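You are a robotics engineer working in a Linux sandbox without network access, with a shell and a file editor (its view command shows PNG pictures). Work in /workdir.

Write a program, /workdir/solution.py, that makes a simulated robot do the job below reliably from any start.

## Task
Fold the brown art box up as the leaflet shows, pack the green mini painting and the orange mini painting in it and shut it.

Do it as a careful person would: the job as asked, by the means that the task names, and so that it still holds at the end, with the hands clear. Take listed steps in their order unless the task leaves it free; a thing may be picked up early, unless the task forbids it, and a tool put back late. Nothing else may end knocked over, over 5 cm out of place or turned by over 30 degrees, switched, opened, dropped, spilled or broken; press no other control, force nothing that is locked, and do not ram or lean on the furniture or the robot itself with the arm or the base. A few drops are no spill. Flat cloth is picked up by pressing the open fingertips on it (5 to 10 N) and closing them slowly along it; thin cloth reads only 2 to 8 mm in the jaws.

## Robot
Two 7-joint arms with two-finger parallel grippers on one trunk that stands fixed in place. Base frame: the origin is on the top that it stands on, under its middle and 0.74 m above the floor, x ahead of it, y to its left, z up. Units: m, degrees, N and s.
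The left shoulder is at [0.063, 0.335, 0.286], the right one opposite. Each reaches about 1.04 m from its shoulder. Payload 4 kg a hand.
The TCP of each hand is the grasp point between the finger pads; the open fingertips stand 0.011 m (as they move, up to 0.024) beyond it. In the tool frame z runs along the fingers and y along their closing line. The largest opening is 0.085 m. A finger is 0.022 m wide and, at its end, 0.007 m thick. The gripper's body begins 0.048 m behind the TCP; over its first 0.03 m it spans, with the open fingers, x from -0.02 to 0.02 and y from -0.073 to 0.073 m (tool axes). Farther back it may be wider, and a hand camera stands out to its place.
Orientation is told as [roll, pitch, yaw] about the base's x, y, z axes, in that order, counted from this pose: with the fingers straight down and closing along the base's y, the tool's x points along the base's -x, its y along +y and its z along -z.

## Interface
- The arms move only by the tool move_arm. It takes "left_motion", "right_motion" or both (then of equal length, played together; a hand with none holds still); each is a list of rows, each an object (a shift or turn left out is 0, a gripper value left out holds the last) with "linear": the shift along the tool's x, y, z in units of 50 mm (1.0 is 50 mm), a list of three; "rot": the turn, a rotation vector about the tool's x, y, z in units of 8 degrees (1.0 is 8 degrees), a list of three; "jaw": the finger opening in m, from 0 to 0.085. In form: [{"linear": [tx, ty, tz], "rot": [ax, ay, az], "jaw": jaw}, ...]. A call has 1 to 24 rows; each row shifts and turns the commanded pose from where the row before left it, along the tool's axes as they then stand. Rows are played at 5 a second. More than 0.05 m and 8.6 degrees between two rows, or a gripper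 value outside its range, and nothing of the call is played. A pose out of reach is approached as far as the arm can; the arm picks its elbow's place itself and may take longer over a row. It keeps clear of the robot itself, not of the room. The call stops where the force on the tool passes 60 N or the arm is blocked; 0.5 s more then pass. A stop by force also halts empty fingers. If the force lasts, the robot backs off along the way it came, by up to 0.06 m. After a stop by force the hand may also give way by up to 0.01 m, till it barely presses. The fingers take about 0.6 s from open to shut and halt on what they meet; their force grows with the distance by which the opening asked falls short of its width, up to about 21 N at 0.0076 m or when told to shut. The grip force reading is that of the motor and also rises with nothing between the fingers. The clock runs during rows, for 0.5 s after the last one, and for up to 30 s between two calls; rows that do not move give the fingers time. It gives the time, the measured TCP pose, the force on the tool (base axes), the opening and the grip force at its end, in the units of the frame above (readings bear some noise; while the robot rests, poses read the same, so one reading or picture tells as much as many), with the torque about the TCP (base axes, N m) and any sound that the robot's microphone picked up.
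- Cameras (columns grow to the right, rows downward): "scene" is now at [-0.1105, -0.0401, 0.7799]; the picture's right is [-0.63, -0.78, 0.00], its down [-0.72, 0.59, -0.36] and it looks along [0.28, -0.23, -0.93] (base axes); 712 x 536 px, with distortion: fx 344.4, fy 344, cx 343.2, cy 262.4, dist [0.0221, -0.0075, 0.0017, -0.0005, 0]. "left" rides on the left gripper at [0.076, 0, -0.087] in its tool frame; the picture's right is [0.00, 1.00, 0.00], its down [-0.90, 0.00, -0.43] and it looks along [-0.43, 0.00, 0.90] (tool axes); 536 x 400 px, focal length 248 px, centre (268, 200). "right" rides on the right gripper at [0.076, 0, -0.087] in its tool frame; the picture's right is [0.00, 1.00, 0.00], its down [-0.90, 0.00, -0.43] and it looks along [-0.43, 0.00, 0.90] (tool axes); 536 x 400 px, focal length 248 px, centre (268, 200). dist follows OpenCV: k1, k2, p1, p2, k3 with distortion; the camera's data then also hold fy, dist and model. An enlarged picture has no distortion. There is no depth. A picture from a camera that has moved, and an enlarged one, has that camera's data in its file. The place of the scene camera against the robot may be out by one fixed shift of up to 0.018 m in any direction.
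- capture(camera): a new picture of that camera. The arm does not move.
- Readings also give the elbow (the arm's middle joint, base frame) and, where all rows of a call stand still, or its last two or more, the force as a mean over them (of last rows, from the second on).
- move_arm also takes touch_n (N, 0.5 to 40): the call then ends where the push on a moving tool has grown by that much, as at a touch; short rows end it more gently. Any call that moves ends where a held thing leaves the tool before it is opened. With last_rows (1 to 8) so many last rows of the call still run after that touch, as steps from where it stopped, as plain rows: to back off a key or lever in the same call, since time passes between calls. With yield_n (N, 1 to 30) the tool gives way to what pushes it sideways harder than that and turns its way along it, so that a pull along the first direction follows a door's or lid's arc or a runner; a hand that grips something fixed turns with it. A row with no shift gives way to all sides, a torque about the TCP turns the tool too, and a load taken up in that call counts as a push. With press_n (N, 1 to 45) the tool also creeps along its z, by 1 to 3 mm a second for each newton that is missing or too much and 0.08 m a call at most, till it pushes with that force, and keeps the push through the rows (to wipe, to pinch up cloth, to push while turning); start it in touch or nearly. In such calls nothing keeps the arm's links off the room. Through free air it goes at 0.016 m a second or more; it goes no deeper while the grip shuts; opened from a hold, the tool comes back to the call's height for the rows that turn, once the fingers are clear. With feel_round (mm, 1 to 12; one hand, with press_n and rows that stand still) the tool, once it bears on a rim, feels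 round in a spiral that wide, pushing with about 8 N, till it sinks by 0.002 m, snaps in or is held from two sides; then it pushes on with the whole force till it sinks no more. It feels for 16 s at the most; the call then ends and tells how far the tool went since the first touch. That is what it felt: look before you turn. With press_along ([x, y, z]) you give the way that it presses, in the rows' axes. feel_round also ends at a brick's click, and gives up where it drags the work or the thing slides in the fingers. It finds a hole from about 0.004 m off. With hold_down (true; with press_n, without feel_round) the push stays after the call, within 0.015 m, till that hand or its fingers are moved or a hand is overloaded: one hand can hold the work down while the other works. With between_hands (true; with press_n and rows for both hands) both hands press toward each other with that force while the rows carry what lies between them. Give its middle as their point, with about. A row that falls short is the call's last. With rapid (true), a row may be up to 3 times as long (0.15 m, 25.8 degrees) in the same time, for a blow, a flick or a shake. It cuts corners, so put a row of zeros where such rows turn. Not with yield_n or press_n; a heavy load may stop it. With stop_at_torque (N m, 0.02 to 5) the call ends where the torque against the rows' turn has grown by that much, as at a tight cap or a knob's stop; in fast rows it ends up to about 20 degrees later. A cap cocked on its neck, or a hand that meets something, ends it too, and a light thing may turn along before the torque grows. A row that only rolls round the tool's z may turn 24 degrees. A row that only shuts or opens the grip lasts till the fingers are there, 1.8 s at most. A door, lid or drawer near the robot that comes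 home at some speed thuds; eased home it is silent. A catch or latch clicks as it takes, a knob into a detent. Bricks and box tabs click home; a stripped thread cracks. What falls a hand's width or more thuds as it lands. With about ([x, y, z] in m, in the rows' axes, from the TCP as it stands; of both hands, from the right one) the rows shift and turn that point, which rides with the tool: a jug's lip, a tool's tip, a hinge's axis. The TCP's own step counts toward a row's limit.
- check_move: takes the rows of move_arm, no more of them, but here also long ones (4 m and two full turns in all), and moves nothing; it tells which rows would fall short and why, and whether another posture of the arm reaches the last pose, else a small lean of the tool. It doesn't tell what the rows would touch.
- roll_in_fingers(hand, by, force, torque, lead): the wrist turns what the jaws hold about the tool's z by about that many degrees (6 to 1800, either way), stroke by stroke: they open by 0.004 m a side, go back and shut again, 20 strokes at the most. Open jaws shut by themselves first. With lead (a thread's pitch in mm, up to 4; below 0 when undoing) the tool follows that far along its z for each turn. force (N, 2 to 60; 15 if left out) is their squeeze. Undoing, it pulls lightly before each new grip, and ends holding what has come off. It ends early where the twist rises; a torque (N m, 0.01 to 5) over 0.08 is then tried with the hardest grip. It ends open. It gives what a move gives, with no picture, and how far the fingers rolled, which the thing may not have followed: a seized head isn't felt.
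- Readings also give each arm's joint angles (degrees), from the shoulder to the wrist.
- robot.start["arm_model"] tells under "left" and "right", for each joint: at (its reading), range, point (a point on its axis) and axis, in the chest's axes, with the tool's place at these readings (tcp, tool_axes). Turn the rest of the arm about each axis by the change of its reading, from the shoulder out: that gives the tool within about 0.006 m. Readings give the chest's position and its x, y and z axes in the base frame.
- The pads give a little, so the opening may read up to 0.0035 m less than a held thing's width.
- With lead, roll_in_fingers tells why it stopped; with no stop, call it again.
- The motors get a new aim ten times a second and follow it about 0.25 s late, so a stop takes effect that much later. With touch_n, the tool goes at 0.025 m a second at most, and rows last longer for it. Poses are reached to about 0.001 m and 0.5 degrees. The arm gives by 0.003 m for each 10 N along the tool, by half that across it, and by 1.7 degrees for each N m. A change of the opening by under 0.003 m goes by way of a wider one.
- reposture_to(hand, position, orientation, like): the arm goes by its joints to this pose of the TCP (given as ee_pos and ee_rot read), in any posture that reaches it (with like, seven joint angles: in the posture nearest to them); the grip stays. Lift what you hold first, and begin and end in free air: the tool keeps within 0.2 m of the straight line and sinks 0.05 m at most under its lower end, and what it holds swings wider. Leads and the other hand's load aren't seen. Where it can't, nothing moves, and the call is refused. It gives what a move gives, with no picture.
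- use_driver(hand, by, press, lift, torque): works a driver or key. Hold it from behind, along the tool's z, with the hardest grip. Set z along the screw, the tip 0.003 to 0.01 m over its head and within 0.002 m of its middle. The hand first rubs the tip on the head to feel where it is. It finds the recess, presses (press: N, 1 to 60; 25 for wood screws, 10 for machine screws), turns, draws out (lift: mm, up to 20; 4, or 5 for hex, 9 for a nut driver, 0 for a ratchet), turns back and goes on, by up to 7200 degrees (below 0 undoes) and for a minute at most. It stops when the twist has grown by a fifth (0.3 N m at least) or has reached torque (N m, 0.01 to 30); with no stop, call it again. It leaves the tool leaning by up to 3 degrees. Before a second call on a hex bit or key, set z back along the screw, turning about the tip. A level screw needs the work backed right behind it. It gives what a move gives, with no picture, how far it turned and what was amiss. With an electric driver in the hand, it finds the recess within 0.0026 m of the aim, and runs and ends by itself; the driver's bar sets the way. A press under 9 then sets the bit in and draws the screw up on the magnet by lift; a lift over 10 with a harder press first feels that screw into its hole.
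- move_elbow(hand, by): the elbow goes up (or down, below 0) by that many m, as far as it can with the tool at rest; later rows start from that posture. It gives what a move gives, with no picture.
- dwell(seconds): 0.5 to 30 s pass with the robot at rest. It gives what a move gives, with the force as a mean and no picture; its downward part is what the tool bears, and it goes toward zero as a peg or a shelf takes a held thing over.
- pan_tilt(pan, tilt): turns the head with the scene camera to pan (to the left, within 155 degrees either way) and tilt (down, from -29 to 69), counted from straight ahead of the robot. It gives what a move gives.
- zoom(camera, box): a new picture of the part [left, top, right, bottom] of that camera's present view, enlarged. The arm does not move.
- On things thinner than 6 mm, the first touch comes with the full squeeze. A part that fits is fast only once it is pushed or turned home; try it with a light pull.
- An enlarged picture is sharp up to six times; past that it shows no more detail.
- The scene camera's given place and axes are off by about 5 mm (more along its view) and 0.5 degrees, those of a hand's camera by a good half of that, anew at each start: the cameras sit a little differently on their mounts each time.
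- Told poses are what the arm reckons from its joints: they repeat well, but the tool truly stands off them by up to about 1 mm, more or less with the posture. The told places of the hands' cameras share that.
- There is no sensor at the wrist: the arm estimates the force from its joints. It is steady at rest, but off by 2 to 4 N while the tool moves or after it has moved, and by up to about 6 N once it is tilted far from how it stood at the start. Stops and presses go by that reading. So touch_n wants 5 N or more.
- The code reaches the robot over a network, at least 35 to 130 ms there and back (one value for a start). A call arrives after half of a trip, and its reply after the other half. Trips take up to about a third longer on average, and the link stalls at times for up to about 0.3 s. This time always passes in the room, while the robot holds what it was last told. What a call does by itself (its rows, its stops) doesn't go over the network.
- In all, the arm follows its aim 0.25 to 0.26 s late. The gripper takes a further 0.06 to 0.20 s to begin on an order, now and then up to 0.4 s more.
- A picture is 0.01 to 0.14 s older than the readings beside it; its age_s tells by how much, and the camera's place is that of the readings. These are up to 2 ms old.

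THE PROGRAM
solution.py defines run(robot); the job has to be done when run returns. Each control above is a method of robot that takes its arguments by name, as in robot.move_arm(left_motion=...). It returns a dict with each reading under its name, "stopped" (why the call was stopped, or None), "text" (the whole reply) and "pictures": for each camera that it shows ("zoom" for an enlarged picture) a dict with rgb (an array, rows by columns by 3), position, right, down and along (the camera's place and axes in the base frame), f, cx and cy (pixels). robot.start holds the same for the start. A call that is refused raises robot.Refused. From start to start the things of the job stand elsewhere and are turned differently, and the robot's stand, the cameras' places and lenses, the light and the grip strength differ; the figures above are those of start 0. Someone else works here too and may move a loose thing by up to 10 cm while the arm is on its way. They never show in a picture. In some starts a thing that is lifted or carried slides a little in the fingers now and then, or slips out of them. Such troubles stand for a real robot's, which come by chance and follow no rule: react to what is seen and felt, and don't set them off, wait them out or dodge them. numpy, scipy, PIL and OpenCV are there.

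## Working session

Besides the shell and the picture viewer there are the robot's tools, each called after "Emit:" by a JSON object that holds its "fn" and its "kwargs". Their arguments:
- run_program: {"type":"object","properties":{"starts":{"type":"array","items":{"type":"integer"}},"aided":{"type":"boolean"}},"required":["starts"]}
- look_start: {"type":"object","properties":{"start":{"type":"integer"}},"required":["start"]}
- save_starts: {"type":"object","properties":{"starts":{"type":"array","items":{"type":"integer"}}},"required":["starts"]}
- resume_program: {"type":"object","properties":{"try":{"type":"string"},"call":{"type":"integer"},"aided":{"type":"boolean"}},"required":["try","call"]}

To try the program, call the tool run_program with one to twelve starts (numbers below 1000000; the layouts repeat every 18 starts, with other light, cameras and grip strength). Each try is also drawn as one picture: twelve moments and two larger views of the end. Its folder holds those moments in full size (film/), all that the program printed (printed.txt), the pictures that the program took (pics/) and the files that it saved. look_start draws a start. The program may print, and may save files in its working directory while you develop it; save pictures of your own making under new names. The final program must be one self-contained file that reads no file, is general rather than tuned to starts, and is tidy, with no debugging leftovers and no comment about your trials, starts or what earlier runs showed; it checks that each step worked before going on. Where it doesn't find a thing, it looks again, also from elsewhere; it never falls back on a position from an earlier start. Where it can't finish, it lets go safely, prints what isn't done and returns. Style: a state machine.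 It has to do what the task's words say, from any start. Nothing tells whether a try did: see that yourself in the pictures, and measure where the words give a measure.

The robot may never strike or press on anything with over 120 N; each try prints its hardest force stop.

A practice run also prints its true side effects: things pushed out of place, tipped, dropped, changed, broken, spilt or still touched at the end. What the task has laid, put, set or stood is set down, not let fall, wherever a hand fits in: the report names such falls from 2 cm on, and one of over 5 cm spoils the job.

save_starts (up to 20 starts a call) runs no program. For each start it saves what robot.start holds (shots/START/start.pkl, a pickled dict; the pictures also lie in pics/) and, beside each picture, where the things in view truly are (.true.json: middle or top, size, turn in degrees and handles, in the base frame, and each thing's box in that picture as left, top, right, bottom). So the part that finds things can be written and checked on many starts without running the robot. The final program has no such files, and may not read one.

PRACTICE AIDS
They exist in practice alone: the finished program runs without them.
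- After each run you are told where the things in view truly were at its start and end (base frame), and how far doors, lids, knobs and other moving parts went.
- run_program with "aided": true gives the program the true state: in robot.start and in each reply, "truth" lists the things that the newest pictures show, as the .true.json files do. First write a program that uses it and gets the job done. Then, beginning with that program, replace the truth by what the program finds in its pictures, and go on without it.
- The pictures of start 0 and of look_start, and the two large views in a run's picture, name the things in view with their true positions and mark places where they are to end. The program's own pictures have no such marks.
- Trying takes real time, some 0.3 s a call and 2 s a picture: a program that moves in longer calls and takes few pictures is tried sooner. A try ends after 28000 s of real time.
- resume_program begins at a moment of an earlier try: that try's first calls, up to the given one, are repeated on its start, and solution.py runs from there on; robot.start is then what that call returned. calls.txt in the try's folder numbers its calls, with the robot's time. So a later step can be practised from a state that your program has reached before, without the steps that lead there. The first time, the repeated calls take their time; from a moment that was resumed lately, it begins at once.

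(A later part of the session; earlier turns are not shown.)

```bash
cd /workdir; cat dev/lib0.py; ls runs; for r in 019 024 026 030 031 037 039; do echo "=== $r"; d=$(ls -d runs/${r}_* | head -1); sed -n '/^def run/,$p' $d/solution.py; done
```

```text
import numpy as np, cv2, json, pickle
from scipy.spatial.transform import Rotation as Rot, Slerp
R0=np.diag([-1.,1.,-1.])
def rpy2R(r): return Rot.from_euler('xyz',r,degrees=True).as_matrix()@R0
def R2rpy(R): return Rot.from_matrix(R@R0).as_euler('xyz',degrees=True)
def rot(axis,deg):
    a=np.array(axis,float); return Rot.from_rotvec(a/np.linalg.norm(a)*np.radians(deg)).as_matrix()
X,Y,Z=np.eye(3)
np.set_printoptions(precision=4,suppress=True,linewidth=200)
KNOWN={'taken','stopped','text','time_s','pictures','truth','chest position','chest axes','head pan, tilt','arm_model'}
class Rig:
    def __init__(s,robot):
        s.robot=robot; s.r=robot.start; s.truth={}; s.cmd={}; s.jaw={}
        for h in('left','right'): s.sync(h); s.jaw[h]=None
        s.note(s.r)
    def note(s,r):
        if 'left_ee_pos' in r: s.r=r
        for t in r.get('truth',[]) or []: s.truth[t['name'].replace('brown art box ','')]=t
        s.last=r
        for l in r['text'].split('\n'):
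            if l and l.split(':')[0] not in r and l!='taken' and 'cx and cy' not in l: print('  >>',l)
        for k in r:
            if k not in KNOWN and "cx and cy" not in k and not k.startswith(('left_','right_','left joints','right joints')): print('  >>>',k,r[k])
        return r
    def meas(s,h): return np.array(s.r[h+'_ee_pos']),rpy2R(s.r[h+'_ee_rot'])
    def sync(s,h): s.cmd[h]=s.meas(h)
    def rows(s,h,poses):
        p,R=s.cmd[h]; out=[]
        for q,Q,j in poses:
            row={'linear':list(map(float,R.T@(q-p)/0.05)),'rot':list(map(float,np.degrees(Rot.from_matrix(R.T@Q).as_rotvec())/8))}
            if j is not None: row['jaw']=float(j); s.jaw[h]=j
            out.append(row); p,R=q,Q
        s.cmd[h]=(p,R); return out
    def dense(s,h,way,step=0.04,ang=8):
        p,R=s.cmd[h]; out=[]
        for w in way:
            q,Q,j=(list(w)+[None,None])[:3]
            q=p if q is None else np.array(q,float); Q=R if Q is None else Q
            rv=Rot.from_matrix(R.T@Q).as_rotvec()
            n=max(1,int(np.ceil(max(np.linalg.norm(q-p)/step,np.degrees(np.linalg.norm(rv))/ang)-1e-6)))
            for i in range(1,n+1): out.append((p+(q-p)*i/n,R@Rot.from_rotvec(rv*i/n).as_matrix(),j))
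            p,R=q,Q
        return out
    def move(s,left=None,right=None,step=0.04,ang=8,soft=False,**kw):
        P={h:s.dense(h,w,step,ang) for h,w in(('left',left),('right',right)) if w}
        n=max(map(len,P.values()))
        for h in P: P[h]+= [P[h][-1]]*(n-len(P[h]))
        i=0
        while i<n:
            r=s.note(s.robot.move_arm(**{h+'_motion':s.rows(h,P[h][i:i+24]) for h in P},**kw))
            if r['stopped'] or 'out of reach' in r['text']:
                print('STOPPED',r['stopped'])
                was=dict(s.cmd)
                for h in was: s.sync(h)
                if r['stopped'] and 'left the tool' in r['stopped']:
                    i+=int(r['stopped'].split('row ')[1].split()[0])-1
                    rest={h:P[h][i:] if h in P else [was[h]] for h in was}
                    return s.move(**rest,soft=soft,**kw)
                if 'touch_n' not in kw and not soft: raise RuntimeError('stopped')
                break
            i+=24
        return r
    def go(s,h,*way,**kw): return s.move(**{h:list(way)},**kw)
    def show(s,tag='',hs=('left','right')):
        o=f"{tag}"
        for h in hs:
            p,R=s.meas(h)
            o+=f" | {h[0]} e={np.round((p-s.cmd[h][0])*1000,1)} da={np.degrees(Rot.from_matrix(R@s.cmd[h][1].T).magnitude()):.1f} F={s.r[h+'_wrist_force']} w={s.r[h+'_grip_width']}"
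        print(o)
    def cap(s,c): return s.note(s.robot.capture(camera=c))['pictures'][c]
    def angles(s,tag=''):
        T={t['name'].replace('brown art box ',''):t for t in s.last.get('truth',[])}
        b=T.get('brown art box')
        print(tag,'ANG',' '.join(f"{''.join(w[0] for w in k.split())}={v['now']}" for k,v in sorted(T.items()) if 'now' in v and abs(v['now'])>0.5), b and (b['centre'],b['yaw'],b['tilt']))
class Frame:
    def __init__(s,c,yaw): s.c=np.array([c[0],c[1],0.]); s.yaw=yaw; s.R=rot(Z,yaw)
    def p(s,x,y,z): return s.c+s.R@np.array([x,y,z])/1000
    def inv(s,p): return s.R.T@(np.array(p)-s.c)*1000
    def ori(s,cam,lean=0,toward=0):
        "camera side at azimuth cam; hand leans (wrist) toward azimuth toward"
        t=np.radians(toward)
        return s.R@rot([-np.sin(t),np.cos(t),0],lean)@rot(Z,cam+180)@R0
def tip(p,R,j=None,off=(0,0,24)):
    return (np.array(p)-R@np.array(off)/1000,R,j)
def tframe(g):
    b=g.truth['brown art box']; T=g.truth
    return Frame(b['centre'],b['yaw']-90)
def repo(g,h,pose,like=None):
    kw={} if like is None else {'like':[float(x) for x in like]}
    r=g.note(g.robot.reposture_to(hand=h,position=[float(x) for x in pose[0]],orientation=[float(x) for x in R2rpy(pose[1])],**kw))
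    g.cmd[h]=(np.array(pose[0]),pose[1]); return r

def chk(g,**way):
    sv=dict(g.cmd),dict(g.jaw)
    P={h:[(np.array(w[0]),w[1],None) for w in way[h]] for h in way}
    r=g.robot.check_move(**{h+'_motion':g.rows(h,P[h]) for h in P})
    g.cmd,g.jaw=sv
    return r['text']

def low(R,hx=11,hy=7.3):
    "how far the lowest corner of the shut fingertip lies under the tip's middle (mm)"
    return abs(R[2,0])*hx+abs(R[2,1])*hy
def hold(g,h,n=20):
    R=g.cmd[h][1]
    r=g.note(g.robot.move_arm(**{h+'_motion':[{'linear':[0,0,0]}]*3},press_n=n,press_along=list(map(float,R.T@-Z)),hold_down=True))
    g.sync(h); return r
002_start15
003_start0
004_start10
005_start10
006_start10
007_start10
008_start10
009_start10
010_start10
011_start10
012_start10
013_start10
014_start10
015_start10
016_start10
017_start10
018_start10
019_start10
020_start10
021_start10
022_start10
023_start10
024_start10
025_start10
026_start10
027_start10
028_start10
029_start10
030_start10
031_start10
032_start10
033_start10
034_start10
035_start10
036_start10
037_start10
038_start10
039_start10
040_start0
040_start11
040_start13
040_start15
040_start4
040_start9
=== 019
def run(robot):
    g=Rig(robot); B=Frame([0.261,-0.120],-1.1)
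    g.go('left',([0.33,0.10,0.15],B.ori(90),0))
    drag(g,B,'right',(85,0)); g.cap('right'); B=tframe(g) if g.truth else Frame([0.32,-0.12],0); print(B.c,B.yaw)
    raise_side(g,B,1)
    g.go('right',lift(g,'right',0.09))
    raise_side(g,B,-1)
    g.go('left',holder(B,1,n=15))
    fold_ear(g,B,-1,1); fold_ear(g,B,-1,-1)
    g.go('left',lift(g,'left',0.1),([0.32,0.03,0.1],g.cmd['left'][1]))
    g.go('right',holder(B,-1,z=70),holder(B,-1),holder(B,-1,n=15))
    fold_ear(g,B,1,-1); fold_ear(g,B,1,1)
=== 024
def run(robot):
    g=Rig(robot); B=Frame([0.315,-0.121],-1)
    raise_side(g,B,1)
    g.go('right',lift(g,'right',0.09))
    raise_side(g,B,-1)
    if g.truth: B=tframe(g)
    fold_ear(g,B,-1,1); fold_ear(g,B,-1,-1)
    g.go('left',lift(g,'left',0.1),([0.32,0.03,0.1],g.cmd['left'][1]))
    g.go('right',holder(B,-1,z=70),holder(B,-1)); g.go('right',holder(B,-1,n=24),step=0.004)
    fold_ear(g,B,1,-1); fold_ear(g,B,1,1)
    unhold(g,'right')
    R=B.ori(0,35,0)
    g.move(right=[at(B,(120,-40,90),B.ori(0,20,0)),at(B,(180,-15,40),R),at(B,(180,-15,-20),R)],left=[at(B,(0,60,80),B.ori(45)),back_holder(B,z=70),back_holder(B)])
    g.go('left',back_holder(B,n=32),step=0.004)
    g.go('right',curl_pose(B,-16,0,35,26),step=0.015)
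    S=CURL
    for a,b in((0,7),(7,10),(10,11),(11,12),(12,13),(13,14)):
        g.go('right',*[curl_pose(B,*s) for s in S[a:b]],step=0.008); g.show(S[b-1],['right']); look(g,'right')
    wait(g,3)
    g.go('right',*[curl_pose(B,*s) for s in S[::-1][1:6]],at(B,(80,0,120),B.ori(0,20,0)),step=0.012); look(g,'right')
=== 026
def run(robot):
    g=Rig(robot); B=Frame([0.314,-0.123],-2)
    unhold(g,'left')
    g.move(left=[at(B,(-30,60,90),B.ori(a)) for a in(0,-90,-170)]+[back_holder(B,z=70),back_holder(B)],right=[at(B,(150,0,110),B.ori(-90,20,0),85),straddle(B,135,45,45,85)])
    g.go('left',back_holder(B,n=32),step=0.004)
    g.go('right',straddle(B,105,18,45,85))
    g.go('right',straddle(B,68.3,22,48,85),step=0.01)
    g.go('right',*[straddle(B,68.3,22,*s) for s in[(48,70),(48,58),(48,48),(42,44),(36,41),(28,37),(20,33),(14,30),(8,27),(0,24)]],ang=4); g.show(); look(g,'right')
    for S in([(-5,21),(-10,18)],[(-10,16,10)],[(-6,14,6)],[(-3,12,2)],[(0,10,0)],[(3,10,0)],[(0,10,0)],[(-3,10,4)],[(0,10,6)]):
        g.go('right',*[rock(B,*s) for s in S],ang=3); g.show(S[-1],['right']); look(g,'right')
    g.go('right',straddle(B,76,22,0,30)); look(g,'right')
    g.go('right',straddle(B,76,80,0,30)); look(g,'right')
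=== 030
def run(robot):
    g=Rig(robot); B=Frame([0.315,-0.123],-2)
    g.go('left',back_holder(B,n=25),step=0.004)
    P=lambda z,w,lean=0,x=63.2,j=None:at(B,(x,0,z),B.ori(-90,lean,0),w)[:2]+((w if j is None else j)/1000,)
    g.go('right',P(70,30),P(22,30)); g.go('right',P(22,9,j=0)); g.show('grip'); look(g,'right')
    for z in(19,16,13,10):
        g.go('right',P(z,9,j=0),step=0.003); g.show(z,['right']); look(g,'right')
    g.go('right',P(10,9,j=25)); g.go('right',P(70,25)); look(g,'right'); wait(g,10); look(g,'right')
=== 031
def run(robot):
    g=Rig(robot); B=Frame([0.315,-0.123],-2)
    R=B.ori(-90)
    g.go('right',at(B,(62,0,70),R)); g.go('right',at(B,(62,0,50),R))
    g.go('right',at(B,(62,0,37),R),step=0.003); g.show('top',['right']); look(g,'right')
    g.go('right',at(B,(62,0,70),R)); look(g,'right')
    unhold(g,'left'); g.go('left',*[at(B,(-80,110,90),B.ori(a)) for a in(-90,0,80)])
    B2=Frame([0.36,-0.10],0); shift_box(g,B,B2); look(g,'right'); B=tframe(g) if g.truth else B2
    fold_flat(g,B,'left',(-175,72.3),90,34.7,('right',presser(B,-160,-35,-45,25,-35)),over=153)
    g.go('right',lift(g,'right',0.09))
    fold_flat(g,B,'right',(-168,-72.3),-90,34.7,('left',presser(B,-175,36,80,17,80)),tilt=-22,over=155)
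    g.go('left',lift(g,'left',0.09))
    g.go('left',*[at(B,(-230,60,90),B.ori(a)) for a in(0,-90,-175)])
    fold_flat(g,B,'left',(-232,0),180,36,('right',presser(B,-140,0,0,22,0)),over=160)
    g.go('right',lift(g,'right',0.09))
    raise_lid(g,B)
=== 037
def run(robot):
    g=Rig(robot); B=Frame([0.359,-0.100],0)
    g.go('left',*[at(B,(-230,60,90),B.ori(a)) for a in(0,-90,-175)])
    fold2(g,B,'left',(-232,0),180,36,('right',presser(B,-140,0,0,22,0)),over=105,extra=0,name='lid flap')
    g.go('right',lift(g,'right',0.09),at(B,(-100,-90,90),B.ori(-45,25,-35)))
    g.go('left',*[at(B,(-200,100,90),B.ori(a)) for a in(-90,0,80)])
    fold2(g,B,'left',(-175,72.3),90,34.7,('right',presser(B,-160,-35,-45,25,-35)),over=153,name='right lid wing')
    g.go('right',lift(g,'right',0.09))
    fold2(g,B,'right',(-168,-72.3),-90,34.7,('left',presser(B,-175,36,80,17,80)),tilt=-22,over=155,name='left lid wing',comp=9)
    g.go('left',lift(g,'left',0.09)); look(g,'left')
    raise_back(g,B)
    g.go('left',*[at(B,(-200,150,220),B.ori(a)) for a in(90,0,-90,-178)])
    unhold(g,'right',0.11)
    B=tframe(g); B2=Frame([0.31,-0.10],0); shift_box(g,B,B2); look(g,'right')
=== 039
def run(robot):
    g=Rig(robot); B=Frame([0.310,-0.101],0)
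    R=B.ori(0,35,0); top=lambda dz: at(B,(72.1,0,43.3+dz),R)
    g.go('right',at(B,(90,0,100),B.ori(-45,15,0)),top(35))
    g.move(right=[top(4)],left=[at(B,(-205,0,180),B.ori(180)),at(B,(-205,0,95),B.ori(180))])
    g.go('right',top(-7),step=0.003); g.show('hold')
    g.go('left',*[edgep(B,a) for a in range(45,96,5)])
    g.go('left',*[lidp(B,p,r) for p,r in((80,98),(75,90),(70,80),(65,70),(60,60),(55,52),(50,45),(45,40),(40,36))])
    g.go('right',top(10),tuck(B,95,60),tuck(B,95,110),step=0.01)
    g.go('left',lidp(B,34,36,0.5),lidp(B,28,36,1)); g.show('28'); look(g,'right')
    g.go('right',onflap(B,28,50,25,5),onflap(B,28,60),step=0.01)
    g.go('right',*[onflap(B,28,f) for f in range(65,106,5)]); g.show('f105'); look(g,'right')
    g.move(right=[onflap(B,p,105) for p in range(27,17,-1)],left=[lidp(B,p,36,1.5) for p in range(27,17,-1)]); g.show('p18'); look(g,'right')
    g.move(right=[onflap(B,p,105-(18-p)*1.5) for p in range(17,10,-1)],left=[lidp(B,p,36,2) for p in range(17,10,-1)]); g.show('p11'); look(g,'right')
    g.go('right',tuck(B,75,52),tuck(B,80,80),step=0.01); g.show('away'); look(g,'right')
    g.go('left',lidp(B,5,36,2),lidp(B,0,36,3),step=0.001); g.show('0'); look(g,'right')
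    g.go('right',tuck(B,45,70),tuck(B,45,55),step=0.01); g.go('right',tuck(B,45,44),step=0.002); g.show('front'); look(g,'right'); wait(g,5)
    g.move(left=[lidp(B,0,36,-40)],right=[tuck(B,45,90)],step=0.005); look(g,'right'); wait(g,25); look(g,'right')
```

```bash
cd /workdir; sed -n '/^def raise_back/,/^def run/p' runs/039_start10/solution.py | tail -30; cat runs/039_start10/printed.txt; ls runs/039_start10 runs/040_start0; cat dev/vt.py dev/maps.py dev/fake.py dev/mont.py dev/kin.py
```

```text
    g.go(h,G(P,0,0,100,0)); g.go(h,G(B,3,y,100,0),step=0.03); g.show('over',[h]); g.cap(h)
    g.go(h,G(B,3,y,30,0),step=0.02); g.go(h,G(B,3,y,10,0),step=0.005); g.show('down',[h])
    g.go(h,G(B,3,y,10,56)); g.show('open',[h]); g.go(h,G(B,3,y,100,56)); look(g,h)

def flap_pose(B,tb,w,out=0,fl=88):
    tilt=max(0,tb+fl-90); E=np.array([-66.5,1.5])+165.5*dir2(180-tb); q=E+(12+out)*dir2(90-tilt)
    return at(B,(q[0],30,q[1]),B.ori(90,tilt,0),w)
def raise_back(g,B):
    hp=presser(B,8,-10,-45,36,-45); fp=lambda tb,w,out=0:flap_pose(B,tb,w,out,max(70,90-tb/2))
    g.move(right=[hp(z=70),hp()],left=[fp(0,70,50),fp(0,70)])
    g.go('right',hp(n=28),step=0.004)
    g.go('left',fp(0,3)[:2]+(0,)); g.show('pinch')
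    g.go('left',*[fp(a,3)[:2] for a in list(range(3,25,3))+list(range(28,69,4))]); g.show('68'); wait(g,3); look(g,'left')
    g.go('left',*[fp(a,3)[:2] for a in range(64,35,-4)])
    g.go('left',fp(36,40)); g.go('left',fp(36,40,45)); look(g,'left','free')
    g.go('left',at(B,(-255,20,150),B.ori(90)),at(B,(-255,20,45),B.ori(90)))
    g.go('left',*[edge_pose(B,a,25) for a in range(25,101,5)]); g.show('100'); wait(g,4); look(g,'left')
    g.go('left',edge_pose(B,85,25),edge_pose(B,70,25),edge_pose(B,50,25),edge_pose(B,45,25),edge_pose(B,45,-60)); look(g,'left','rest')

def lidp(B,psi,r,press=0,y=0):
    q=np.array([-66.5,44.5])+r*dir2(psi)+(1.5-press)*dir2(psi+90)
    return at(B,(q[0]-11,y,q[1]),B.ori(180))
def edgep(B,tb,below=22):
    E=np.array([-66.5,1.5])+166*dir2(180-tb)
    return at(B,(E[0]-12.5,0,E[1]-below),B.ori(180))
def tuck(B,x,z,lean=15): return at(B,(x,0,z),B.ori(0,lean,0),0,(-11,0))
def onflap(B,psi,f,s=23,out=0):
    q=np.array([-66.5,44.5])+122.5*dir2(psi)+s*dir2(psi-f)+(1.5+out)*dir2(psi-f+90)
    return tuck(B,q[0],max(q[1],50))
def run(robot):
hold | l e=[-0.1  0.5 -0.3] da=0.3 F=[-1.4, 1.6, 1.5] w=0.0 | r e=[1.2 0.8 4.4] da=0.4 F=[0.1, -1.1, 12.9] w=0.0
28 | l e=[ 0.  -0.1  0.4] da=0.2 F=[-3.6, 3.2, 4.7] w=0.0 | r e=[-0.3  0.2 -0.5] da=0.4 F=[-0.6, -1.2, -0.8] w=0.0
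 ANG bw=90.6 fw=89.3 iw=95.8 lbe=90.1 llw=90.4 ls=88.7 l=61.3 lf=57.7 rbe=90.7 rlw=90.0 rs=88.7 wt=83.1 ([0.311, -0.101, 0.002], 90.0, 0)
f105 | l e=[-1.  -0.4  0.1] da=0.3 F=[-4.6, 3.2, 2.9] w=0.0 | r e=[1.1 0.6 0.7] da=0.2 F=[4.3, -1.6, 3.1] w=0.0
 ANG bw=88.2 fw=89.3 iw=95.8 lbe=89.4 llw=90.4 ls=88.7 l=64.8 lf=102.2 rbe=90.7 rlw=90.0 rs=88.7 wt=83.1 ([0.311, -0.101, 0.002], 90.0, 0)
p18 | l e=[-1.1 -0.3  0.6] da=0.2 F=[-4.7, 1.5, 5.5] w=0.0 | r e=[0.8 0.8 0.6] da=0.3 F=[1.1, -0.4, 2.4] w=0.0
 ANG bw=88.5 fw=89.3 iw=95.8 lbe=89.4 llw=90.4 ls=88.7 l=74.4 lf=103.1 rbe=90.7 rlw=90.0 rs=88.7 wt=83.1 ([0.31, -0.101, 0.002], 90.0, 0)
p11 | l e=[-0.5 -0.4  2.3] da=0.3 F=[-4.1, 0.5, 6.9] w=0.0 | r e=[ 0.1  0.5 -0.4] da=0.4 F=[0.2, 0.0, 2.4] w=0.0
 ANG bw=89.8 fw=89.3 iw=95.8 lbe=89.5 llw=90.4 ls=88.7 l=78.4 lf=96.2 rbe=90.7 rlw=90.0 rs=88.7 wt=83.1 ([0.31, -0.101, 0.002], 90.0, 0)
away | l e=[-0.1 -0.4  2.2] da=0.3 F=[-3.5, 0.4, 6.2] w=0.0 | r e=[-0.   0.   0.3] da=0.4 F=[-0.6, -0.7, -1.1] w=0.0
 ANG bw=90.0 fw=89.3 iw=95.8 lbe=89.5 llw=90.4 ls=88.7 l=78.4 lf=96.3 rbe=90.7 rlw=90.0 rs=88.7 wt=83.1 ([0.31, -0.101, 0.002], 90.0, 0)
0 | l e=[ 0.4 -0.2  2.8] da=0.3 F=[-0.1, 2.6, 8.2] w=0.0 | r e=[-0.   0.1 -0. ] da=0.4 F=[-0.4, -0.8, -0.8] w=0.0
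 ANG bw=89.3 fw=89.3 iw=95.8 lbe=89.5 llw=90.4 ls=89.0 l=90.7 lf=89.3 rbe=90.7 rlw=90.0 rs=89.0 wt=83.1 ([0.311, -0.101, 0.002], 90.0, 0)
front | l e=[ 0.4 -0.4  2.6] da=0.2 F=[0.2, 2.2, 7.9] w=0.0 | r e=[-0.2  0.2  7.4] da=0.4 F=[-4.2, -2.8, 19.1] w=0.0
 ANG bw=89.3 fw=89.3 iw=95.8 lbe=89.5 llw=90.3 ls=89.0 l=91.2 lf=88.8 rbe=90.6 rlw=90.0 rs=89.0 wt=83.1 ([0.311, -0.101, 0.001], 90.0, 0)
 ANG bw=88.7 fw=89.3 iw=95.8 lbe=89.4 llw=90.3 ls=89.1 l=92.0 lf=87.9 rbe=89.8 rlw=90.0 rs=89.1 wt=83.2 ([0.311, -0.101, 0.002], 90.0, 0)
 ANG bw=88.7 fw=89.3 iw=95.8 lbe=89.4 llw=90.3 ls=89.1 l=92.0 lf=87.9 rbe=89.8 rlw=90.0 rs=89.1 wt=83.2 ([0.311, -0.101, 0.002], 90.0, 0)
runs/039_start10:
calls.txt
film
film.png
pics
printed.txt
solution.py

runs/040_start0:
calls.txt
film
film.png
note_001.json
note_002.json
note_003.json
note_004.json
note_005.json
pics
printed.txt
solution.py
"offline helpers for the vision code"
import sys,glob,json,pickle,time,os
src=''.join(open(f).read() for f in sorted(glob.glob('/workdir/src/[ab]_*.py')))
exec(src)
np.set_printoptions(precision=2,suppress=True,linewidth=200)
def shot(f):
    f=f.replace('.png',''); j=json.load(open(f+'.json')); j['rgb']=cv2.imread(f+'.png')[:,:,::-1].copy(); return j
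def zero(): return {c:np.zeros(6) for c in('scene','left','right')}
def tframe(t): return Frame(t['centre'][0]*1000,t['centre'][1]*1000,t['yaw']-90)
def start_truth(s):
    T={}
    for f in glob.glob(f'/workdir/shots/{s}/pics/*.true.json'):
        for t in json.load(open(f))['things']: T[t['name']]=t
    return T
def notes(d):
    "pictures of a run with their notes"
    P=[(f,np.array(json.load(open(f[:-4]+'.json'))['position'])) for f in sorted(glob.glob(d+'/pics/*.png'))]; out=[]; k=0
    P=[p for p in P if '/000_' not in p[0]]
    for n in sorted(glob.glob(d+'/note_*.json')):
        n=json.load(open(n))
        while k<len(P) and (np.abs(P[k][1]-n['position']).max()>2e-4): k+=1
        if k==len(P): break
        n['file']=P[k][0]; n['T']={t['name'].replace('brown art box ',''):t for t in n['truth'] or []}; out.append(n); k+=1
    return out
def diff(a,b,per=360): return np.array([a.x-b.x,a.y-b.y,wrap(a.yaw-b.yaw,per)])
import sys; sys.path.insert(0,'/workdir/dev')
import pic,json,glob,cv2,numpy as np
OUT=[(160,25),(157,25),(157,71),(116.4,71),(116.4,77),(66.5,77),(66.5,80),(118,80),(118,108),(99,117.3),(63.3,119.5),(-63.3,119.5),(-94,117.3),(-113.5,108),(-113.5,80),(-109.5,77),(-116.5,72.5),(-131.5,92.5),(-154.7,107),(-213.5,107),(-226.5,72.5),(-232,67),(-268,55.5)]
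OUT=np.array(OUT+[(x,-y) for x,y in OUT[::-1]])
def truth(s):
    T={}
    for f in glob.glob(f'/workdir/shots/{s}/pics/*.true.json'):
        for t in json.load(open(f))['things']: T[t['name']]=t
    return T
def R2(a): a=np.radians(a); return np.array([[np.cos(a),-np.sin(a)],[np.sin(a),np.cos(a)]])
if __name__=='__main__':
  ims=[]
  for s in map(int,sys.argv[1:]):
    p=pic.load(f'/workdir/shots/{s}/pics/000_scene'); k=0.4
    im=pic.ortho(p,(0,0),-90,(-550,850),(-200,520),0,k)
    uv=lambda P:np.c_[(-P[:,1]+550)*k,(520-P[:,0])*k].astype(np.int32)
    T=truth(s); b=T['brown art box']
    cv2.polylines(im,[uv(OUT@R2(b['yaw']-90).T+np.array(b['centre'][:2])*1000)],True,(255,0,0))
    for n in('green','orange'):
        t=T[n+' mini painting']; cv2.polylines(im,[uv(np.array([(25,38),(-25,38),(-25,-38),(25,-38)])@R2(t['yaw']).T+np.array(t['centre'][:2])*1000)],True,(0,0,255))
    for c in((60,330),(60,-330),(0,0)): cv2.circle(im,tuple(map(int,uv(np.array([c]))[0])),int(48*k),(0,160,0))
    cv2.putText(im,str(s),(5,20),0,0.7,(0,255,255),2); ims.append(im)
  cv2.imwrite('/tmp/m.png',np.vstack([np.hstack(ims[i:i+3]) for i in range(0,len(ims),3)]))
"dry run: plays a program's rows kinematically, reports reach and hand clearance per call"
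import sys,pickle,json,glob,importlib.util,traceback; sys.path.insert(0,'/workdir/dev')
from chk import *
from lib0 import rpy2R,R2rpy,Rot
class Refused(Exception): pass
class Fake:
    Refused=Refused
    def __init__(s,start=10,poses=None,quiet=False):
        s.start=pickle.load(open(f'/workdir/shots/{start}/start.pkl','rb')); s.start['text']=''
        s.P={h:[np.array(s.start[h+'_ee_pos']),rpy2R(s.start[h+'_ee_rot']),0.085] for h in('left','right')}
        s.q={h:np.radians(s.start[h+'_joint angles']) for h in s.P}; s.t=0; s.n=0; s.quiet=quiet
        if poses:
            for h in poses: s.P[h]=list(poses[h]); s.q[h]=solve(h,poses[h])[0]
        s.start.update(s.reply())
    def reply(s):
        r={'stopped':None,'text':'','time_s':s.t,'pictures':s.start['pictures'],'truth':[]}
        for h in s.P:
            r[h+'_ee_pos']=list(s.P[h][0]); r[h+'_ee_rot']=list(R2rpy(s.P[h][1])); r[h+'_wrist_force']=[0,0,0]; r[h+'_grip_width']=s.P[h][2]; r[h+'_ft_torque']=[0,0,0]
            r[h+'_joint angles']=list(np.degrees(s.q[h])); r[h+'_grasp_force']=0
        return r
    def move_arm(s,left_motion=None,right_motion=None,**kw):
        M={'left':left_motion,'right':right_motion}; n=len(left_motion or right_motion); G=[];Q={h:[] for h in M};E={h:0 for h in M};F=[];Zm=[]
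        for i in range(n):
            PP={}
            for h in M:
                if M[h]:
                    w=M[h][i]; p,R,j=s.P[h]
                    s.P[h]=[p+R@np.array(w.get('linear',[0,0,0]))*0.05,R@Rot.from_rotvec(np.radians(np.array(w.get('rot',[0,0,0]))*8)).as_matrix(),w.get('jaw',j)]
            if i%3 and i<n-1: continue
            for h in M:
                q,e,P=solve(h,s.P[h],s.q[h]); q=s.q[h]+(q-s.q[h]+np.pi)%(2*np.pi)-np.pi; s.q[h]=q; Q[h].append(np.degrees(q)); E[h]=max(E[h],e); PP[h]=P
                Zm.append((cloud(s.P[h][2]*1000)[1]@s.P[h][1].T+s.P[h][0])[:,2].min()*1000)
            G.append(gap(s.P['left'],s.P['right']))
            F.append(min(seg(PP['left'][a],PP['left'][b],PP['right'][c],PP['right'][d]) for a,b in((3,5),(5,6)) for c,d in((3,5),(5,6)))*1000-100)
        s.t+=0.2*n+0.5; s.n+=1
        fr=[f for f in traceback.extract_stack() if 'solution' in f.filename and f.name not in('move','go','note')][-1]
        o=f'{s.n:3d} t{s.t:4.0f} {fr.name}:{fr.lineno} n{n} gap {min(G):.0f} arms {min(F):.0f} z {min(Zm):.0f}'; bad=min(G)<12 or min(F)<15
        for h in M:
            q=np.array(Q[h]); o+=f" | {h[0]} e{E[h]*1000:.0f} j4 {q[:,3].min():.0f}..{q[:,3].max():.0f} j6 {q[:,5].min():.0f}..{q[:,5].max():.0f} j7 {q[:,6].min():.0f}..{q[:,6].max():.0f}"
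            bad|=E[h]>0.002 or q[:,3].max()>143 or q[:,3].min()<15 or abs(q[:,5]).max()>112 or abs(q[:,6]).max()>165
        if bad or not s.quiet: print(o+(' <<<<' if bad else ''))
        return s.reply()
    def dwell(s,seconds): s.t+=seconds; return s.reply()
    def capture(s,camera): return s.reply()
    def pan_tilt(s,**k): return s.reply()
def load():
    sp=importlib.util.spec_from_file_location('solution','/workdir/solution.py'); m=importlib.util.module_from_spec(sp); sp.loader.exec_module(m); return m
import sys,cv2,numpy as np,os
out=sys.argv[1]; cols=int(sys.argv[2]); sc=float(sys.argv[3]); fs=sys.argv[4:]
ims=[]
for f in fs:
    im=cv2.imread(f); h=int(400*sc); w=int(536*sc)
    s=min(h/im.shape[0],w/im.shape[1]); im=cv2.resize(im,None,fx=s,fy=s,interpolation=cv2.INTER_AREA if s<1 else cv2.INTER_CUBIC)
    c=np.zeros((h,w,3),np.uint8); c[:min(h,im.shape[0]),:min(w,im.shape[1])]=im[:h,:w]
    cv2.putText(c,os.path.basename(f)[:-4],(4,14),0,0.5,(0,255,255),1); ims.append(c)
while len(ims)%cols: ims.append(ims[0]*0)
cv2.imwrite(out,np.vstack([np.hstack(ims[i:i+cols]) for i in range(0,len(ims),cols)]))
import numpy as np
from scipy.spatial.transform import Rotation as Rot
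def _rod(a,t):
    K=np.array([[0,-a[2],a[1]],[a[2],0,-a[0]],[-a[1],a[0],0]]); return np.eye(3)+np.sin(t)*K+(1-np.cos(t))*K@K
class Arm:
    def __init__(s,m,chest):
        s.at=np.radians(m['at']); s.lim=np.radians(m['range']); s.pt=np.array(m['point'])+chest
        s.ax=np.array(m['axis']); s.ax/=np.linalg.norm(s.ax,axis=1)[:,None]
        s.tcp=np.array(m['tcp'])+chest; s.R=Rot.from_matrix(np.array(m['tool_axes']).T).as_matrix()
    def fk(s,q):
        R=np.eye(3); t=np.zeros(3); P=[];A=[]
        for i in range(7):
            P.append(R@s.pt[i]+t); A.append(R@s.ax[i])
            Q=_rod(s.ax[i],q[i]-s.at[i]); t=t+R@(s.pt[i]-Q@s.pt[i]); R=R@Q
        return R@s.tcp+t,R@s.R,np.array(P),np.array(A)
    def ik(s,p,R,q0,n=60,up=0.3):
        q=np.array(q0,float)
        for it in range(n):
            t,Q,P,A=s.fk(q)
            e=np.r_[p-t,0.3*Rot.from_matrix(R@Q.T).as_rotvec()]
            J=np.vstack([np.cross(A,t-P).T,0.3*A.T])
            Ji=J.T@np.linalg.inv(J@J.T+1e-4*np.eye(6))
            g=np.r_[np.cross(A[:3],P[3]-P[:3])[:,2],0,0,0,0]*up*5*(it<n-10)
            dq=Ji@e+(np.eye(7)-Ji@J)@g
            q+=dq*min(1,0.4/max(1e-9,abs(dq).max()))
        t,Q,P,A=s.fk(q)
        err=np.linalg.norm(p-t)+0.3*Rot.from_matrix(R@Q.T).magnitude()
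        q=(q+np.pi)%(2*np.pi)-np.pi
        return q,err,P
```

```bash
cd /workdir; for r in 024 026 030 031 037; do echo "== $r"; cut -c1-260 runs/${r}_start10/printed.txt; done
```

```text
== 024
push | l e=[0.9 5.2 0.6] da=0.7 F=[0.0, 9.7, 4.5] w=0.0 | r e=[-0.   0.5  8.6] da=0.3 F=[-1.3, -0.5, 25.8] w=0.0
60 | l e=[-0.3  5.   2.4] da=0.7 F=[-4.6, 11.3, 9.0] w=0.0 | r e=[-0.1 -0.5  8.4] da=0.3 F=[-1.4, -2.2, 25.6] w=0.0
over | l e=[-0.1  2.1  3.1] da=0.1 F=[-0.8, 7.2, 6.5] w=0.0 | r e=[-0.  -0.7  8.4] da=0.3 F=[-1.7, -2.0, 25.8] w=0.0
 ANG rbe=-42.4 rfe=-42.4 rs=150.1 ([0.315, -0.123, 0.001], 89.0, 0)
rest ANG rbe=-18.4 rfe=-18.4 rs=86.8 ([0.315, -0.123, 0.002], 89.0, 0)
push | l e=[0.8 0.8 8.8] da=0.3 F=[-3.6, 7.6, 19.2] w=0.0 | r e=[-2.  -5.5  0.5] da=0.7 F=[-0.4, -15.0, 3.7] w=0.0
60 | l e=[1.2 1.5 8.9] da=0.4 F=[-2.8, 8.8, 19.7] w=0.0 | r e=[-2.5 -5.8  3.8] da=0.6 F=[-3.1, -15.7, 14.6] w=0.0
over | l e=[1.3 1.3 8.9] da=0.4 F=[-2.8, 9.0, 19.9] w=0.0 | r e=[ 0.5 -1.8  2.2] da=0.3 F=[-0.6, -7.2, 8.7] w=0.0
 ANG lbe=-49.0 lfe=-49.1 ls=151.8 rbe=-18.4 rfe=-18.4 rs=86.7 ([0.315, -0.12, 0.002], 88.0, 0)
rest ANG lbe=-23.2 lfe=-23.2 ls=87.8 rbe=-18.4 rfe=-18.4 rs=86.7 ([0.315, -0.12, 0.002], 88.0, 0)
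ear | r e=[0.7 0.4 0.2] da=0.4 F=[0.0, 2.1, 1.1] w=0.0168
 ANG lbe=-23.2 lfe=150.4 ls=90.4 rbe=-18.4 rfe=-18.4 rs=86.7 ([0.315, -0.121, 0.002], 88.0, 0)
rest ANG lbe=-23.2 lfe=86.0 ls=88.2 rbe=-18.4 rfe=-18.4 rs=86.7 ([0.315, -0.121, 0.002], 88.0, 0)
ear | r e=[ 1.1 -0.   0.7] da=0.3 F=[-0.1, 0.9, 1.0] w=0.0168
 ANG lbe=155.7 lfe=85.9 ls=89.1 rbe=-18.4 rfe=-18.4 rs=86.7 ([0.314, -0.121, 0.002], 88.0, 0)
rest ANG lbe=89.0 lfe=85.9 ls=88.4 rbe=-18.4 rfe=-18.4 rs=86.6 ([0.315, -0.121, 0.002], 88.0, 0)
ear | l e=[ 0.2 -1.   0.6] da=0.1 F=[-1.9, 0.1, 0.5] w=0.0139
 ANG lbe=88.9 lfe=85.9 ls=88.4 rbe=156.4 rfe=-18.4 rs=88.9 ([0.314, -0.121, 0.002], 88.0, 0)
rest ANG lbe=88.9 lfe=85.9 ls=88.4 rbe=91.1 rfe=-18.4 rs=84.0 ([0.314, -0.121, 0.002], 88.0, 0)
ear | l e=[ 0.2 -0.6  1. ] da=0.3 F=[-1.0, 1.4, 1.1] w=0.0165
 ANG lbe=88.9 lfe=85.9 ls=88.4 rbe=91.1 rfe=152.0 rs=86.5 ([0.314, -0.121, 0.002], 88.0, 0)
rest ANG lbe=88.9 lfe=85.9 ls=88.3 rbe=91.1 rfe=88.6 rs=86.1 ([0.314, -0.121, 0.002], 88.0, 0)
(88, 15, 25, 26) | r e=[-0.1  0.2  0.2] da=0.3 F=[1.7, -0.5, 1.5] w=0.0
 ANG fw=89.1 iw=5.4 lbe=88.9 lfe=89.5 ls=87.6 rbe=91.0 rfe=89.5 rs=86.1 wt=6.3 ([0.314, -0.122, 0.002], 88.0, 0)
(89, 75, 18, 29) | r e=[0.2 0.4 1.5] da=0.2 F=[3.1, -1.1, 2.6] w=0.0
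 ANG fw=90.7 iw=12.5 lbe=88.9 lfe=90.2 ls=87.6 rbe=91.0 rfe=92.9 rs=86.1 wt=56.3 ([0.314, -0.122, 0.001], 88.0, 0)
(89, 95, 18, 32) | r e=[2.  0.4 2.8] da=0.2 F=[4.5, -1.1, 6.4] w=0.0
 ANG fw=90.7 iw=11.9 lbe=88.9 lfe=90.2 ls=88.2 rbe=91.0 rfe=94.0 rs=87.3 wt=72.6 ([0.314, -0.122, 0.001], 88.0, 0)
(89, 110, 18, 35) | r e=[1.1 0.4 2.4] da=0.2 F=[2.9, -1.4, 6.4] w=0.0
 ANG fw=90.6 iw=11.5 lbe=88.9 lfe=90.1 ls=89.3 rbe=91.0 rfe=93.8 rs=89.4 wt=91.2 ([0.314, -0.122, 0.001], 88.0, 0)
(89, 125, 18, 37) | r e=[0.1 1.  1.9] da=0.2 F=[0.8, -1.9, 7.8] w=0.0
 ANG fw=90.7 iw=21.1 lbe=88.9 lfe=90.1 ls=90.0 rbe=91.0 rfe=93.1 rs=90.5 wt=98.2 ([0.314, -0.122, 0.001], 88.0, 0)
(89, 135, 18, 38) | r e=[-0.9  0.9  1.7] da=0.3 F=[-0.7, -2.7, 6.7] w=0.0
 ANG fw=90.7 iw=31.4 lbe=88.9 lfe=90.1 ls=90.0 rbe=91.0 rfe=92.4 rs=90.5 wt=98.5 ([0.314, -0.122, 0.001], 88.0, 0)
 ANG fw=52.0 iw=15.0 lbe=88.8 lfe=85.9 ls=88.4 rbe=91.0 rfe=88.6 rs=87.3 wt=55.9 ([0.314, -0.123, 0.002], 88.0, 0)
== 026
  >>> stopped in row 17 (right hand) the held thing left the tool; the commanded pose is now the measured one
STOPPED stopped in row 17 (right hand): the held thing left the tool; the commanded pose is now the measured one
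 | l e=[ 0.3 -0.7 10.7] da=0.5 F=[-2.5, 0.1, 4.3] w=0.0 | r e=[0.5 0.7 0.3] da=0.2 F=[0.8, -1.8, 2.4] w=0.0261
 ANG fw=89.2 iw=47.1 lbe=88.8 lfe=89.5 ls=89.9 rbe=91.0 rfe=89.5 rs=89.9 wt=96.4 ([0.315, -0.123, 0.002], 88.0, 0)
(-10, 18) | r e=[-2.1  0.8  3.5] da=1.0 F=[-4.2, -1.2, 12.2] w=0.0232
 ANG fw=89.7 iw=58.6 lbe=88.8 lfe=89.6 ls=90.0 rbe=91.0 rfe=89.6 rs=90.0 wt=97.4 ([0.315, -0.123, 0.002], 88.0, 0)
(-10, 16, 10) | r e=[-2.6  0.8  3.3] da=1.1 F=[-5.0, -1.0, 13.0] w=0.0232
 ANG fw=89.8 iw=59.9 lbe=88.8 lfe=89.6 ls=90.0 rbe=91.0 rfe=89.6 rs=90.0 wt=96.4 ([0.315, -0.123, 0.002], 88.0, 0)
(-6, 14, 6) | r e=[-1.6  0.8  3.4] da=0.9 F=[-2.0, 0.0, 10.5] w=0.0191
 ANG fw=90.3 iw=76.6 lbe=88.8 lfe=89.8 ls=89.7 rbe=91.0 rfe=89.8 rs=88.9 wt=84.5 ([0.315, -0.123, 0.002], 88.0, 0)
(-3, 12, 2) | r e=[-1.4  0.8  3. ] da=0.4 F=[-2.1, -0.8, 10.0] w=0.0177
 ANG fw=90.1 iw=80.0 lbe=88.8 lfe=89.6 ls=89.2 rbe=91.0 rfe=89.6 rs=88.8 wt=82.5 ([0.315, -0.123, 0.002], 88.0, 0)
(0, 10, 0) | r e=[0.1 0.9 2.9] da=0.5 F=[-1.2, -3.3, 9.6] w=0.0157
 ANG fw=88.4 iw=83.7 lbe=88.8 lfe=89.5 ls=88.9 rbe=91.0 rfe=89.5 rs=88.5 wt=81.8 ([0.315, -0.123, 0.002], 88.0, 0)
(3, 10, 0) | r e=[1.7 0.6 3. ] da=0.4 F=[1.1, -1.6, 7.7] w=0.0139
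 ANG fw=88.7 iw=92.2 lbe=88.8 lfe=89.5 ls=88.9 rbe=91.0 rfe=89.5 rs=88.5 wt=76.5 ([0.315, -0.123, 0.002], 88.0, 0)
(0, 10, 0) | r e=[0.4 0.8 3. ] da=0.4 F=[0.5, -2.1, 10.3] w=0.0139
 ANG fw=89.1 iw=93.5 lbe=88.8 lfe=89.5 ls=88.9 rbe=91.0 rfe=89.5 rs=88.5 wt=75.4 ([0.315, -0.123, 0.002], 88.0, 0)
(-3, 10, 4) | r e=[-1.   0.9  3.4] da=1.0 F=[-1.7, -1.8, 9.9] w=0.0136
 ANG fw=90.6 iw=99.7 lbe=88.8 lfe=90.0 ls=88.9 rbe=91.0 rfe=90.3 rs=88.3 wt=71.0 ([0.315, -0.123, 0.002], 88.0, 0)
(0, 10, 6) | r e=[1.4 1.  3.2] da=0.3 F=[1.2, 0.1, 9.7] w=0.0104
 ANG fw=89.7 iw=107.7 lbe=88.8 lfe=89.6 ls=88.8 rbe=91.0 rfe=89.6 rs=88.1 wt=69.9 ([0.315, -0.123, 0.002], 88.0, 0)
 ANG fw=89.6 iw=107.7 lbe=88.8 lfe=89.6 ls=88.8 rbe=91.0 rfe=89.6 rs=88.1 wt=69.9 ([0.315, -0.123, 0.002], 88.0, 0)
 ANG fw=89.6 iw=107.6 lbe=88.8 lfe=89.6 ls=88.8 rbe=91.0 rfe=89.6 rs=88.1 wt=69.9 ([0.315, -0.123, 0.002], 88.0, 0)
== 030
grip | l e=[-0.4 -0.8  8. ] da=0.3 F=[-4.3, 3.0, 19.7] w=0.0 | r e=[ 0.7 -0.8 -0.2] da=0.2 F=[1.5, -1.5, 0.3] w=0.0093
 ANG fw=90.0 iw=109.7 lbe=88.8 lfe=89.6 ls=88.7 rbe=91.0 rs=88.2 wt=70.4 ([0.315, -0.123, 0.002], 88.0, 0)
19 | r e=[ 0.8 -0.8  2.4] da=0.2 F=[0.9, -2.4, 3.7] w=0.0093
 ANG fw=90.0 iw=109.5 lbe=88.8 lfe=89.6 ls=88.7 rbe=91.0 rs=88.2 wt=70.6 ([0.315, -0.123, 0.001], 88.0, 0)
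16 | r e=[ 0.8 -0.8  5.4] da=0.2 F=[-0.1, -2.8, 10.1] w=0.0093
 ANG fw=90.0 iw=109.2 lbe=88.8 lfe=89.6 ls=88.7 rbe=90.9 rs=88.2 wt=70.9 ([0.315, -0.123, 0.001], 88.0, 0)
13 | r e=[ 0.9 -0.8  8.3] da=0.2 F=[-1.6, -3.8, 18.5] w=0.0093
 ANG fw=89.9 iw=108.5 lbe=88.8 lfe=89.6 ls=88.7 rbe=90.9 rs=88.2 wt=71.7 ([0.315, -0.123, 0.001], 88.0, 0)
  >>> heard click, click
10 | r e=[ 0.8 -0.6 10.2] da=0.2 F=[-2.3, -4.7, 23.2] w=0.0096
 ANG fw=89.8 iw=100.3 lbe=88.8 lfe=89.6 ls=88.7 rbe=90.9 rs=88.6 wt=80.2 ([0.315, -0.123, 0.001], 88.0, 0)
 ANG fw=89.4 iw=98.9 lbe=88.8 ls=88.7 rbe=90.9 rs=88.6 wt=80.0 ([0.315, -0.123, 0.001], 88.0, 0)
 ANG fw=89.4 iw=98.9 lbe=88.8 lfe=89.5 ls=88.7 rbe=90.9 rs=88.6 wt=80.0 ([0.315, -0.124, 0.001], 88.0, 0)
== 031
top | r e=[-0.6 -0.4  8.9] da=0.2 F=[-4.5, -4.9, 21.4] w=0.0
 ANG fw=89.3 iw=95.7 lbe=88.8 lfe=89.5 ls=88.7 rbe=90.9 rs=88.7 wt=83.3 ([0.315, -0.123, 0.001], 88.0, 0)
 ANG fw=89.3 iw=95.3 lbe=88.8 lfe=89.5 ls=88.7 rbe=90.9 rs=88.7 wt=83.7 ([0.315, -0.123, 0.001], 88.0, 0)
grip | r e=[-0.9  0.2 -0.1] da=0.3 F=[-1.0, -0.3, 1.4] w=0.0096
 ANG fw=89.3 iw=95.7 lbe=88.7 lfe=89.5 ls=88.7 rbe=90.9 rs=88.7 wt=83.2 ([0.359, -0.1, 0.002], 90.0, 0)
push | l e=[-0.6  4.4  0.8] da=0.8 F=[0.9, 9.6, 4.6] w=0.0 | r e=[-0.7 -0.7  8.4] da=0.5 F=[0.8, 1.4, 23.8] w=0.0
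60 | l e=[-0.3 -0.5  0.7] da=0.2 F=[-1.2, 0.1, 0.8] w=0.0 | r e=[-0.9 -1.1  8.4] da=0.5 F=[0.6, 0.2, 24.0] w=0.0
 ANG iw=95.7 lbe=88.7 lfe=89.5 ls=88.7 rbe=90.9 rs=88.7 wt=83.2 ([0.358, -0.1, 0.002], 91.0, 0)
over | l e=[-0.1  0.   0.8] da=0.2 F=[-1.1, 0.5, 0.9] w=0.0 | r e=[-0.9 -1.1  8.4] da=0.5 F=[0.3, -0.1, 23.9] w=0.0
 ANG iw=95.7 lbe=88.7 lfe=89.5 ls=88.7 rbe=90.9 rs=88.7 wt=83.2 ([0.358, -0.1, 0.002], 91.0, 0)
rest ANG iw=95.7 lbe=88.7 lfe=89.5 ls=88.7 rbe=90.9 rs=88.7 wt=83.2 ([0.358, -0.1, 0.002], 91.0, 0)
push | l e=[0.1 1.2 9.2] da=0.3 F=[-2.6, 5.5, 21.9] w=0.0 | r e=[-1.  -5.5  1.7] da=0.9 F=[2.4, -16.4, 1.1] w=0.0
60 | l e=[0.1 1.2 9.2] da=0.3 F=[-2.6, 5.7, 22.1] w=0.0 | r e=[ 0.4 -0.3  1.5] da=0.4 F=[0.2, -2.1, 0.3] w=0.0
 ANG iw=95.7 lbe=88.7 ls=88.7 rbe=90.9 rs=88.7 wt=83.2 ([0.358, -0.099, 0.002], 90.0, 0)
over | l e=[0.1 1.  9.2] da=0.4 F=[-2.4, 5.4, 22.1] w=0.0 | r e=[-0.6 -0.3  1.3] da=0.3 F=[-0.5, 0.3, 0.5] w=0.0
 ANG iw=95.7 lbe=88.7 ls=88.7 rbe=90.9 rs=88.7 wt=83.2 ([0.358, -0.099, 0.002], 90.0, 0)
rest ANG iw=95.7 lbe=88.7 ls=88.7 rbe=90.8 rs=88.7 wt=83.2 ([0.358, -0.099, 0.002], 90.0, 0)
push | l e=[-6.2  0.   0.9] da=0.7 F=[-11.4, 2.8, 2.6] w=0.0 | r e=[-0.9 -1.   9. ] da=0.4 F=[-0.5, -2.9, 25.0] w=0.0
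60 | l e=[-6.3  0.5  3.4] da=0.7 F=[-12.1, 3.7, 8.7] w=0.0 | r e=[ 0.1 -0.7  9.1] da=0.3 F=[0.2, -3.2, 24.4] w=0.0
 ANG iw=95.7 lbe=88.7 ls=88.7 lf=54.9 rbe=90.8 rs=88.7 wt=83.2 ([0.359, -0.099, 0.002], 90.0, 0)
over | l e=[ 0.4 -0.3  1.1] da=0.2 F=[-0.4, 1.2, 2.5] w=0.0 | r e=[ 0.1 -0.8  9.1] da=0.2 F=[0.2, -2.2, 24.3] w=0.0
 ANG iw=95.7 lbe=88.7 ls=88.7 lf=164.1 rbe=90.8 rs=88.7 wt=83.2 ([0.359, -0.099, 0.002], 90.0, 0)
rest ANG iw=95.7 lbe=88.7 ls=88.7 lf=96.3 rbe=90.8 rs=88.7 wt=83.2 ([0.359, -0.099, 0.002], 90.0, 0)
push | l e=[-4.7 -0.4  0.6] da=0.6 F=[-7.6, 2.1, 1.7] w=0.0 | r e=[-0.1  0.3  8.9] da=0.7 F=[-1.5, -5.3, 22.4] w=0.0
60 | l e=[-2.4 -0.1  3.7] da=0.3 F=[-6.0, 1.1, 7.4] w=0.0 | r e=[1.2 0.8 9.1] da=0.4 F=[-0.1, -4.2, 21.5] w=0.0
 ANG iw=95.7 lbe=88.7 ls=88.7 l=59.2 lf=96.3 rbe=90.8 rs=88.7 wt=83.2 ([0.361, -0.099, 0.001], 91.0, 0)
mid | l e=[-0.1  0.2  0.8] da=0.2 F=[-2.8, 1.4, 1.8] w=0.0 | r e=[1.3 0.9 9.1] da=0.3 F=[0.2, -4.1, 21.6] w=0.0
 ANG bw=7.5 iw=95.7 lbe=88.7 ls=88.7 l=87.0 lf=96.3 rbe=90.8 rs=88.7 wt=83.2 ([0.361, -0.098, 0.001], 91.0, 0)
up | l e=[-0.9 -0.2  2.5] da=0.3 F=[-6.9, -0.3, 6.3] w=0.0 | r e=[1.3 1.  9.1] da=0.3 F=[0.4, -3.9, 21.1] w=0.0
 ANG bw=3.6 iw=95.7 lbe=90.7 llw=-0.7 ls=88.8 l=134.2 lf=96.3 rbe=90.9 rlw=-0.7 rs=88.7 wt=83.2 ([0.361, -0.098, 0.001], 91.0, 0)
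rest ANG bw=0.9 iw=95.7 lbe=88.9 llw=-0.7 ls=88.8 l=78.4 lf=96.3 rbe=90.9 rlw=-0.7 rs=88.7 wt=83.2 ([0.361, -0.098, 0.001], 91.0, 0)
== 037
off [41.7 -1.1  1.5] [ 1.1 -1.4  0.9] 21.4 holder [-2.6 -1.  12.3] [ 0.5  2.7 35.8]
rest [25.3 -0.3 69.4] [ 1.2 -0.2  0.7] 57.6 holder [-2.6 -1.  12.3] [ 0.6  2.4 35.9]
off [40.8 -0.6  3. ] [-0.1  1.4  1.3] 17.0 holder [-1.   1.4 11.8] [-2.9 -1.3 35.7]
rest [24.6 -0.3 70.8] [1.9 1.3 2.2] 90.0 holder [-1.   1.5 11.8] [-2.9 -1.2 36.3]
off [40.  -1.2  6.2] [-0.1 -1.2  3.1] 24.8 holder [-3.2  0.5 12.5] [-11.2  -2.1  34. ]
rest [24.5 -0.8 73.4] [-0.6 -1.3 -0.1] 90.4 holder [-2.7  0.6 12.5] [-9.5 -1.4 33.3]
 ANG iw=95.7 lbe=88.7 llw=90.4 ls=88.7 lf=57.5 rbe=90.8 rlw=90.0 rs=88.7 wt=83.2 ([0.36, -0.099, 0.002], 90.0, 0)
pinch | l e=[ 0.5  0.5 -0.2] da=0.2 F=[-0.5, 0.3, 1.0] w=0.0029 | r e=[-0.9  0.6  8.5] da=0.4 F=[-0.5, -1.1, 22.8] w=0.0
68 | l e=[-0.6  0.3 -0.8] da=0.6 F=[-1.4, 3.1, 1.3] w=0.0032 | r e=[-0.6  0.7  8.4] da=0.3 F=[-0.6, -0.8, 22.2] w=0.0
 ANG bw=59.2 iw=95.7 lbe=88.6 llw=90.4 ls=88.7 l=11.0 lf=67.8 rbe=90.8 rlw=90.0 rs=88.7 wt=83.3 ([0.361, -0.099, 0.001], 91.0, 0)
free ANG bw=26.2 iw=95.7 lbe=88.6 llw=90.4 ls=88.7 lf=57.7 rbe=90.8 rlw=90.0 rs=88.7 wt=83.3 ([0.361, -0.098, 0.001], 91.0, 0)
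100 | l e=[-1.  -0.3 -1. ] da=0.3 F=[-3.1, 0.4, 0.4] w=0.0 | r e=[0.3 1.3 8.4] da=0.5 F=[1.7, -0.2, 21.7] w=0.0
 ANG bw=90.6 fw=89.3 iw=95.7 lbe=90.1 llw=90.4 ls=88.7 l=15.5 lf=58.1 rfe=89.5 rlw=90.0 rs=88.7 wt=83.3 ([0.362, -0.098, 0.001], 91.0, 0)
rest ANG bw=44.8 iw=95.7 lbe=88.9 llw=90.4 ls=88.7 l=3.6 lf=58.2 rbe=90.8 rfe=89.5 rlw=90.0 rs=88.7 wt=83.3 ([0.362, -0.098, 0.001], 91.0, 0)
grip | r e=[-0.1 -0.  -0.2] da=0.1 F=[-0.3, 0.7, -0.5] w=0.0096
 ANG bw=43.6 fw=89.4 iw=95.8 lbe=88.8 lfe=89.5 ls=88.7 lf=58.2 rbe=90.8 rfe=89.5 rlw=90.0 rs=88.7 wt=83.1 ([0.31, -0.101, 0.002], 90.0, 0)
```

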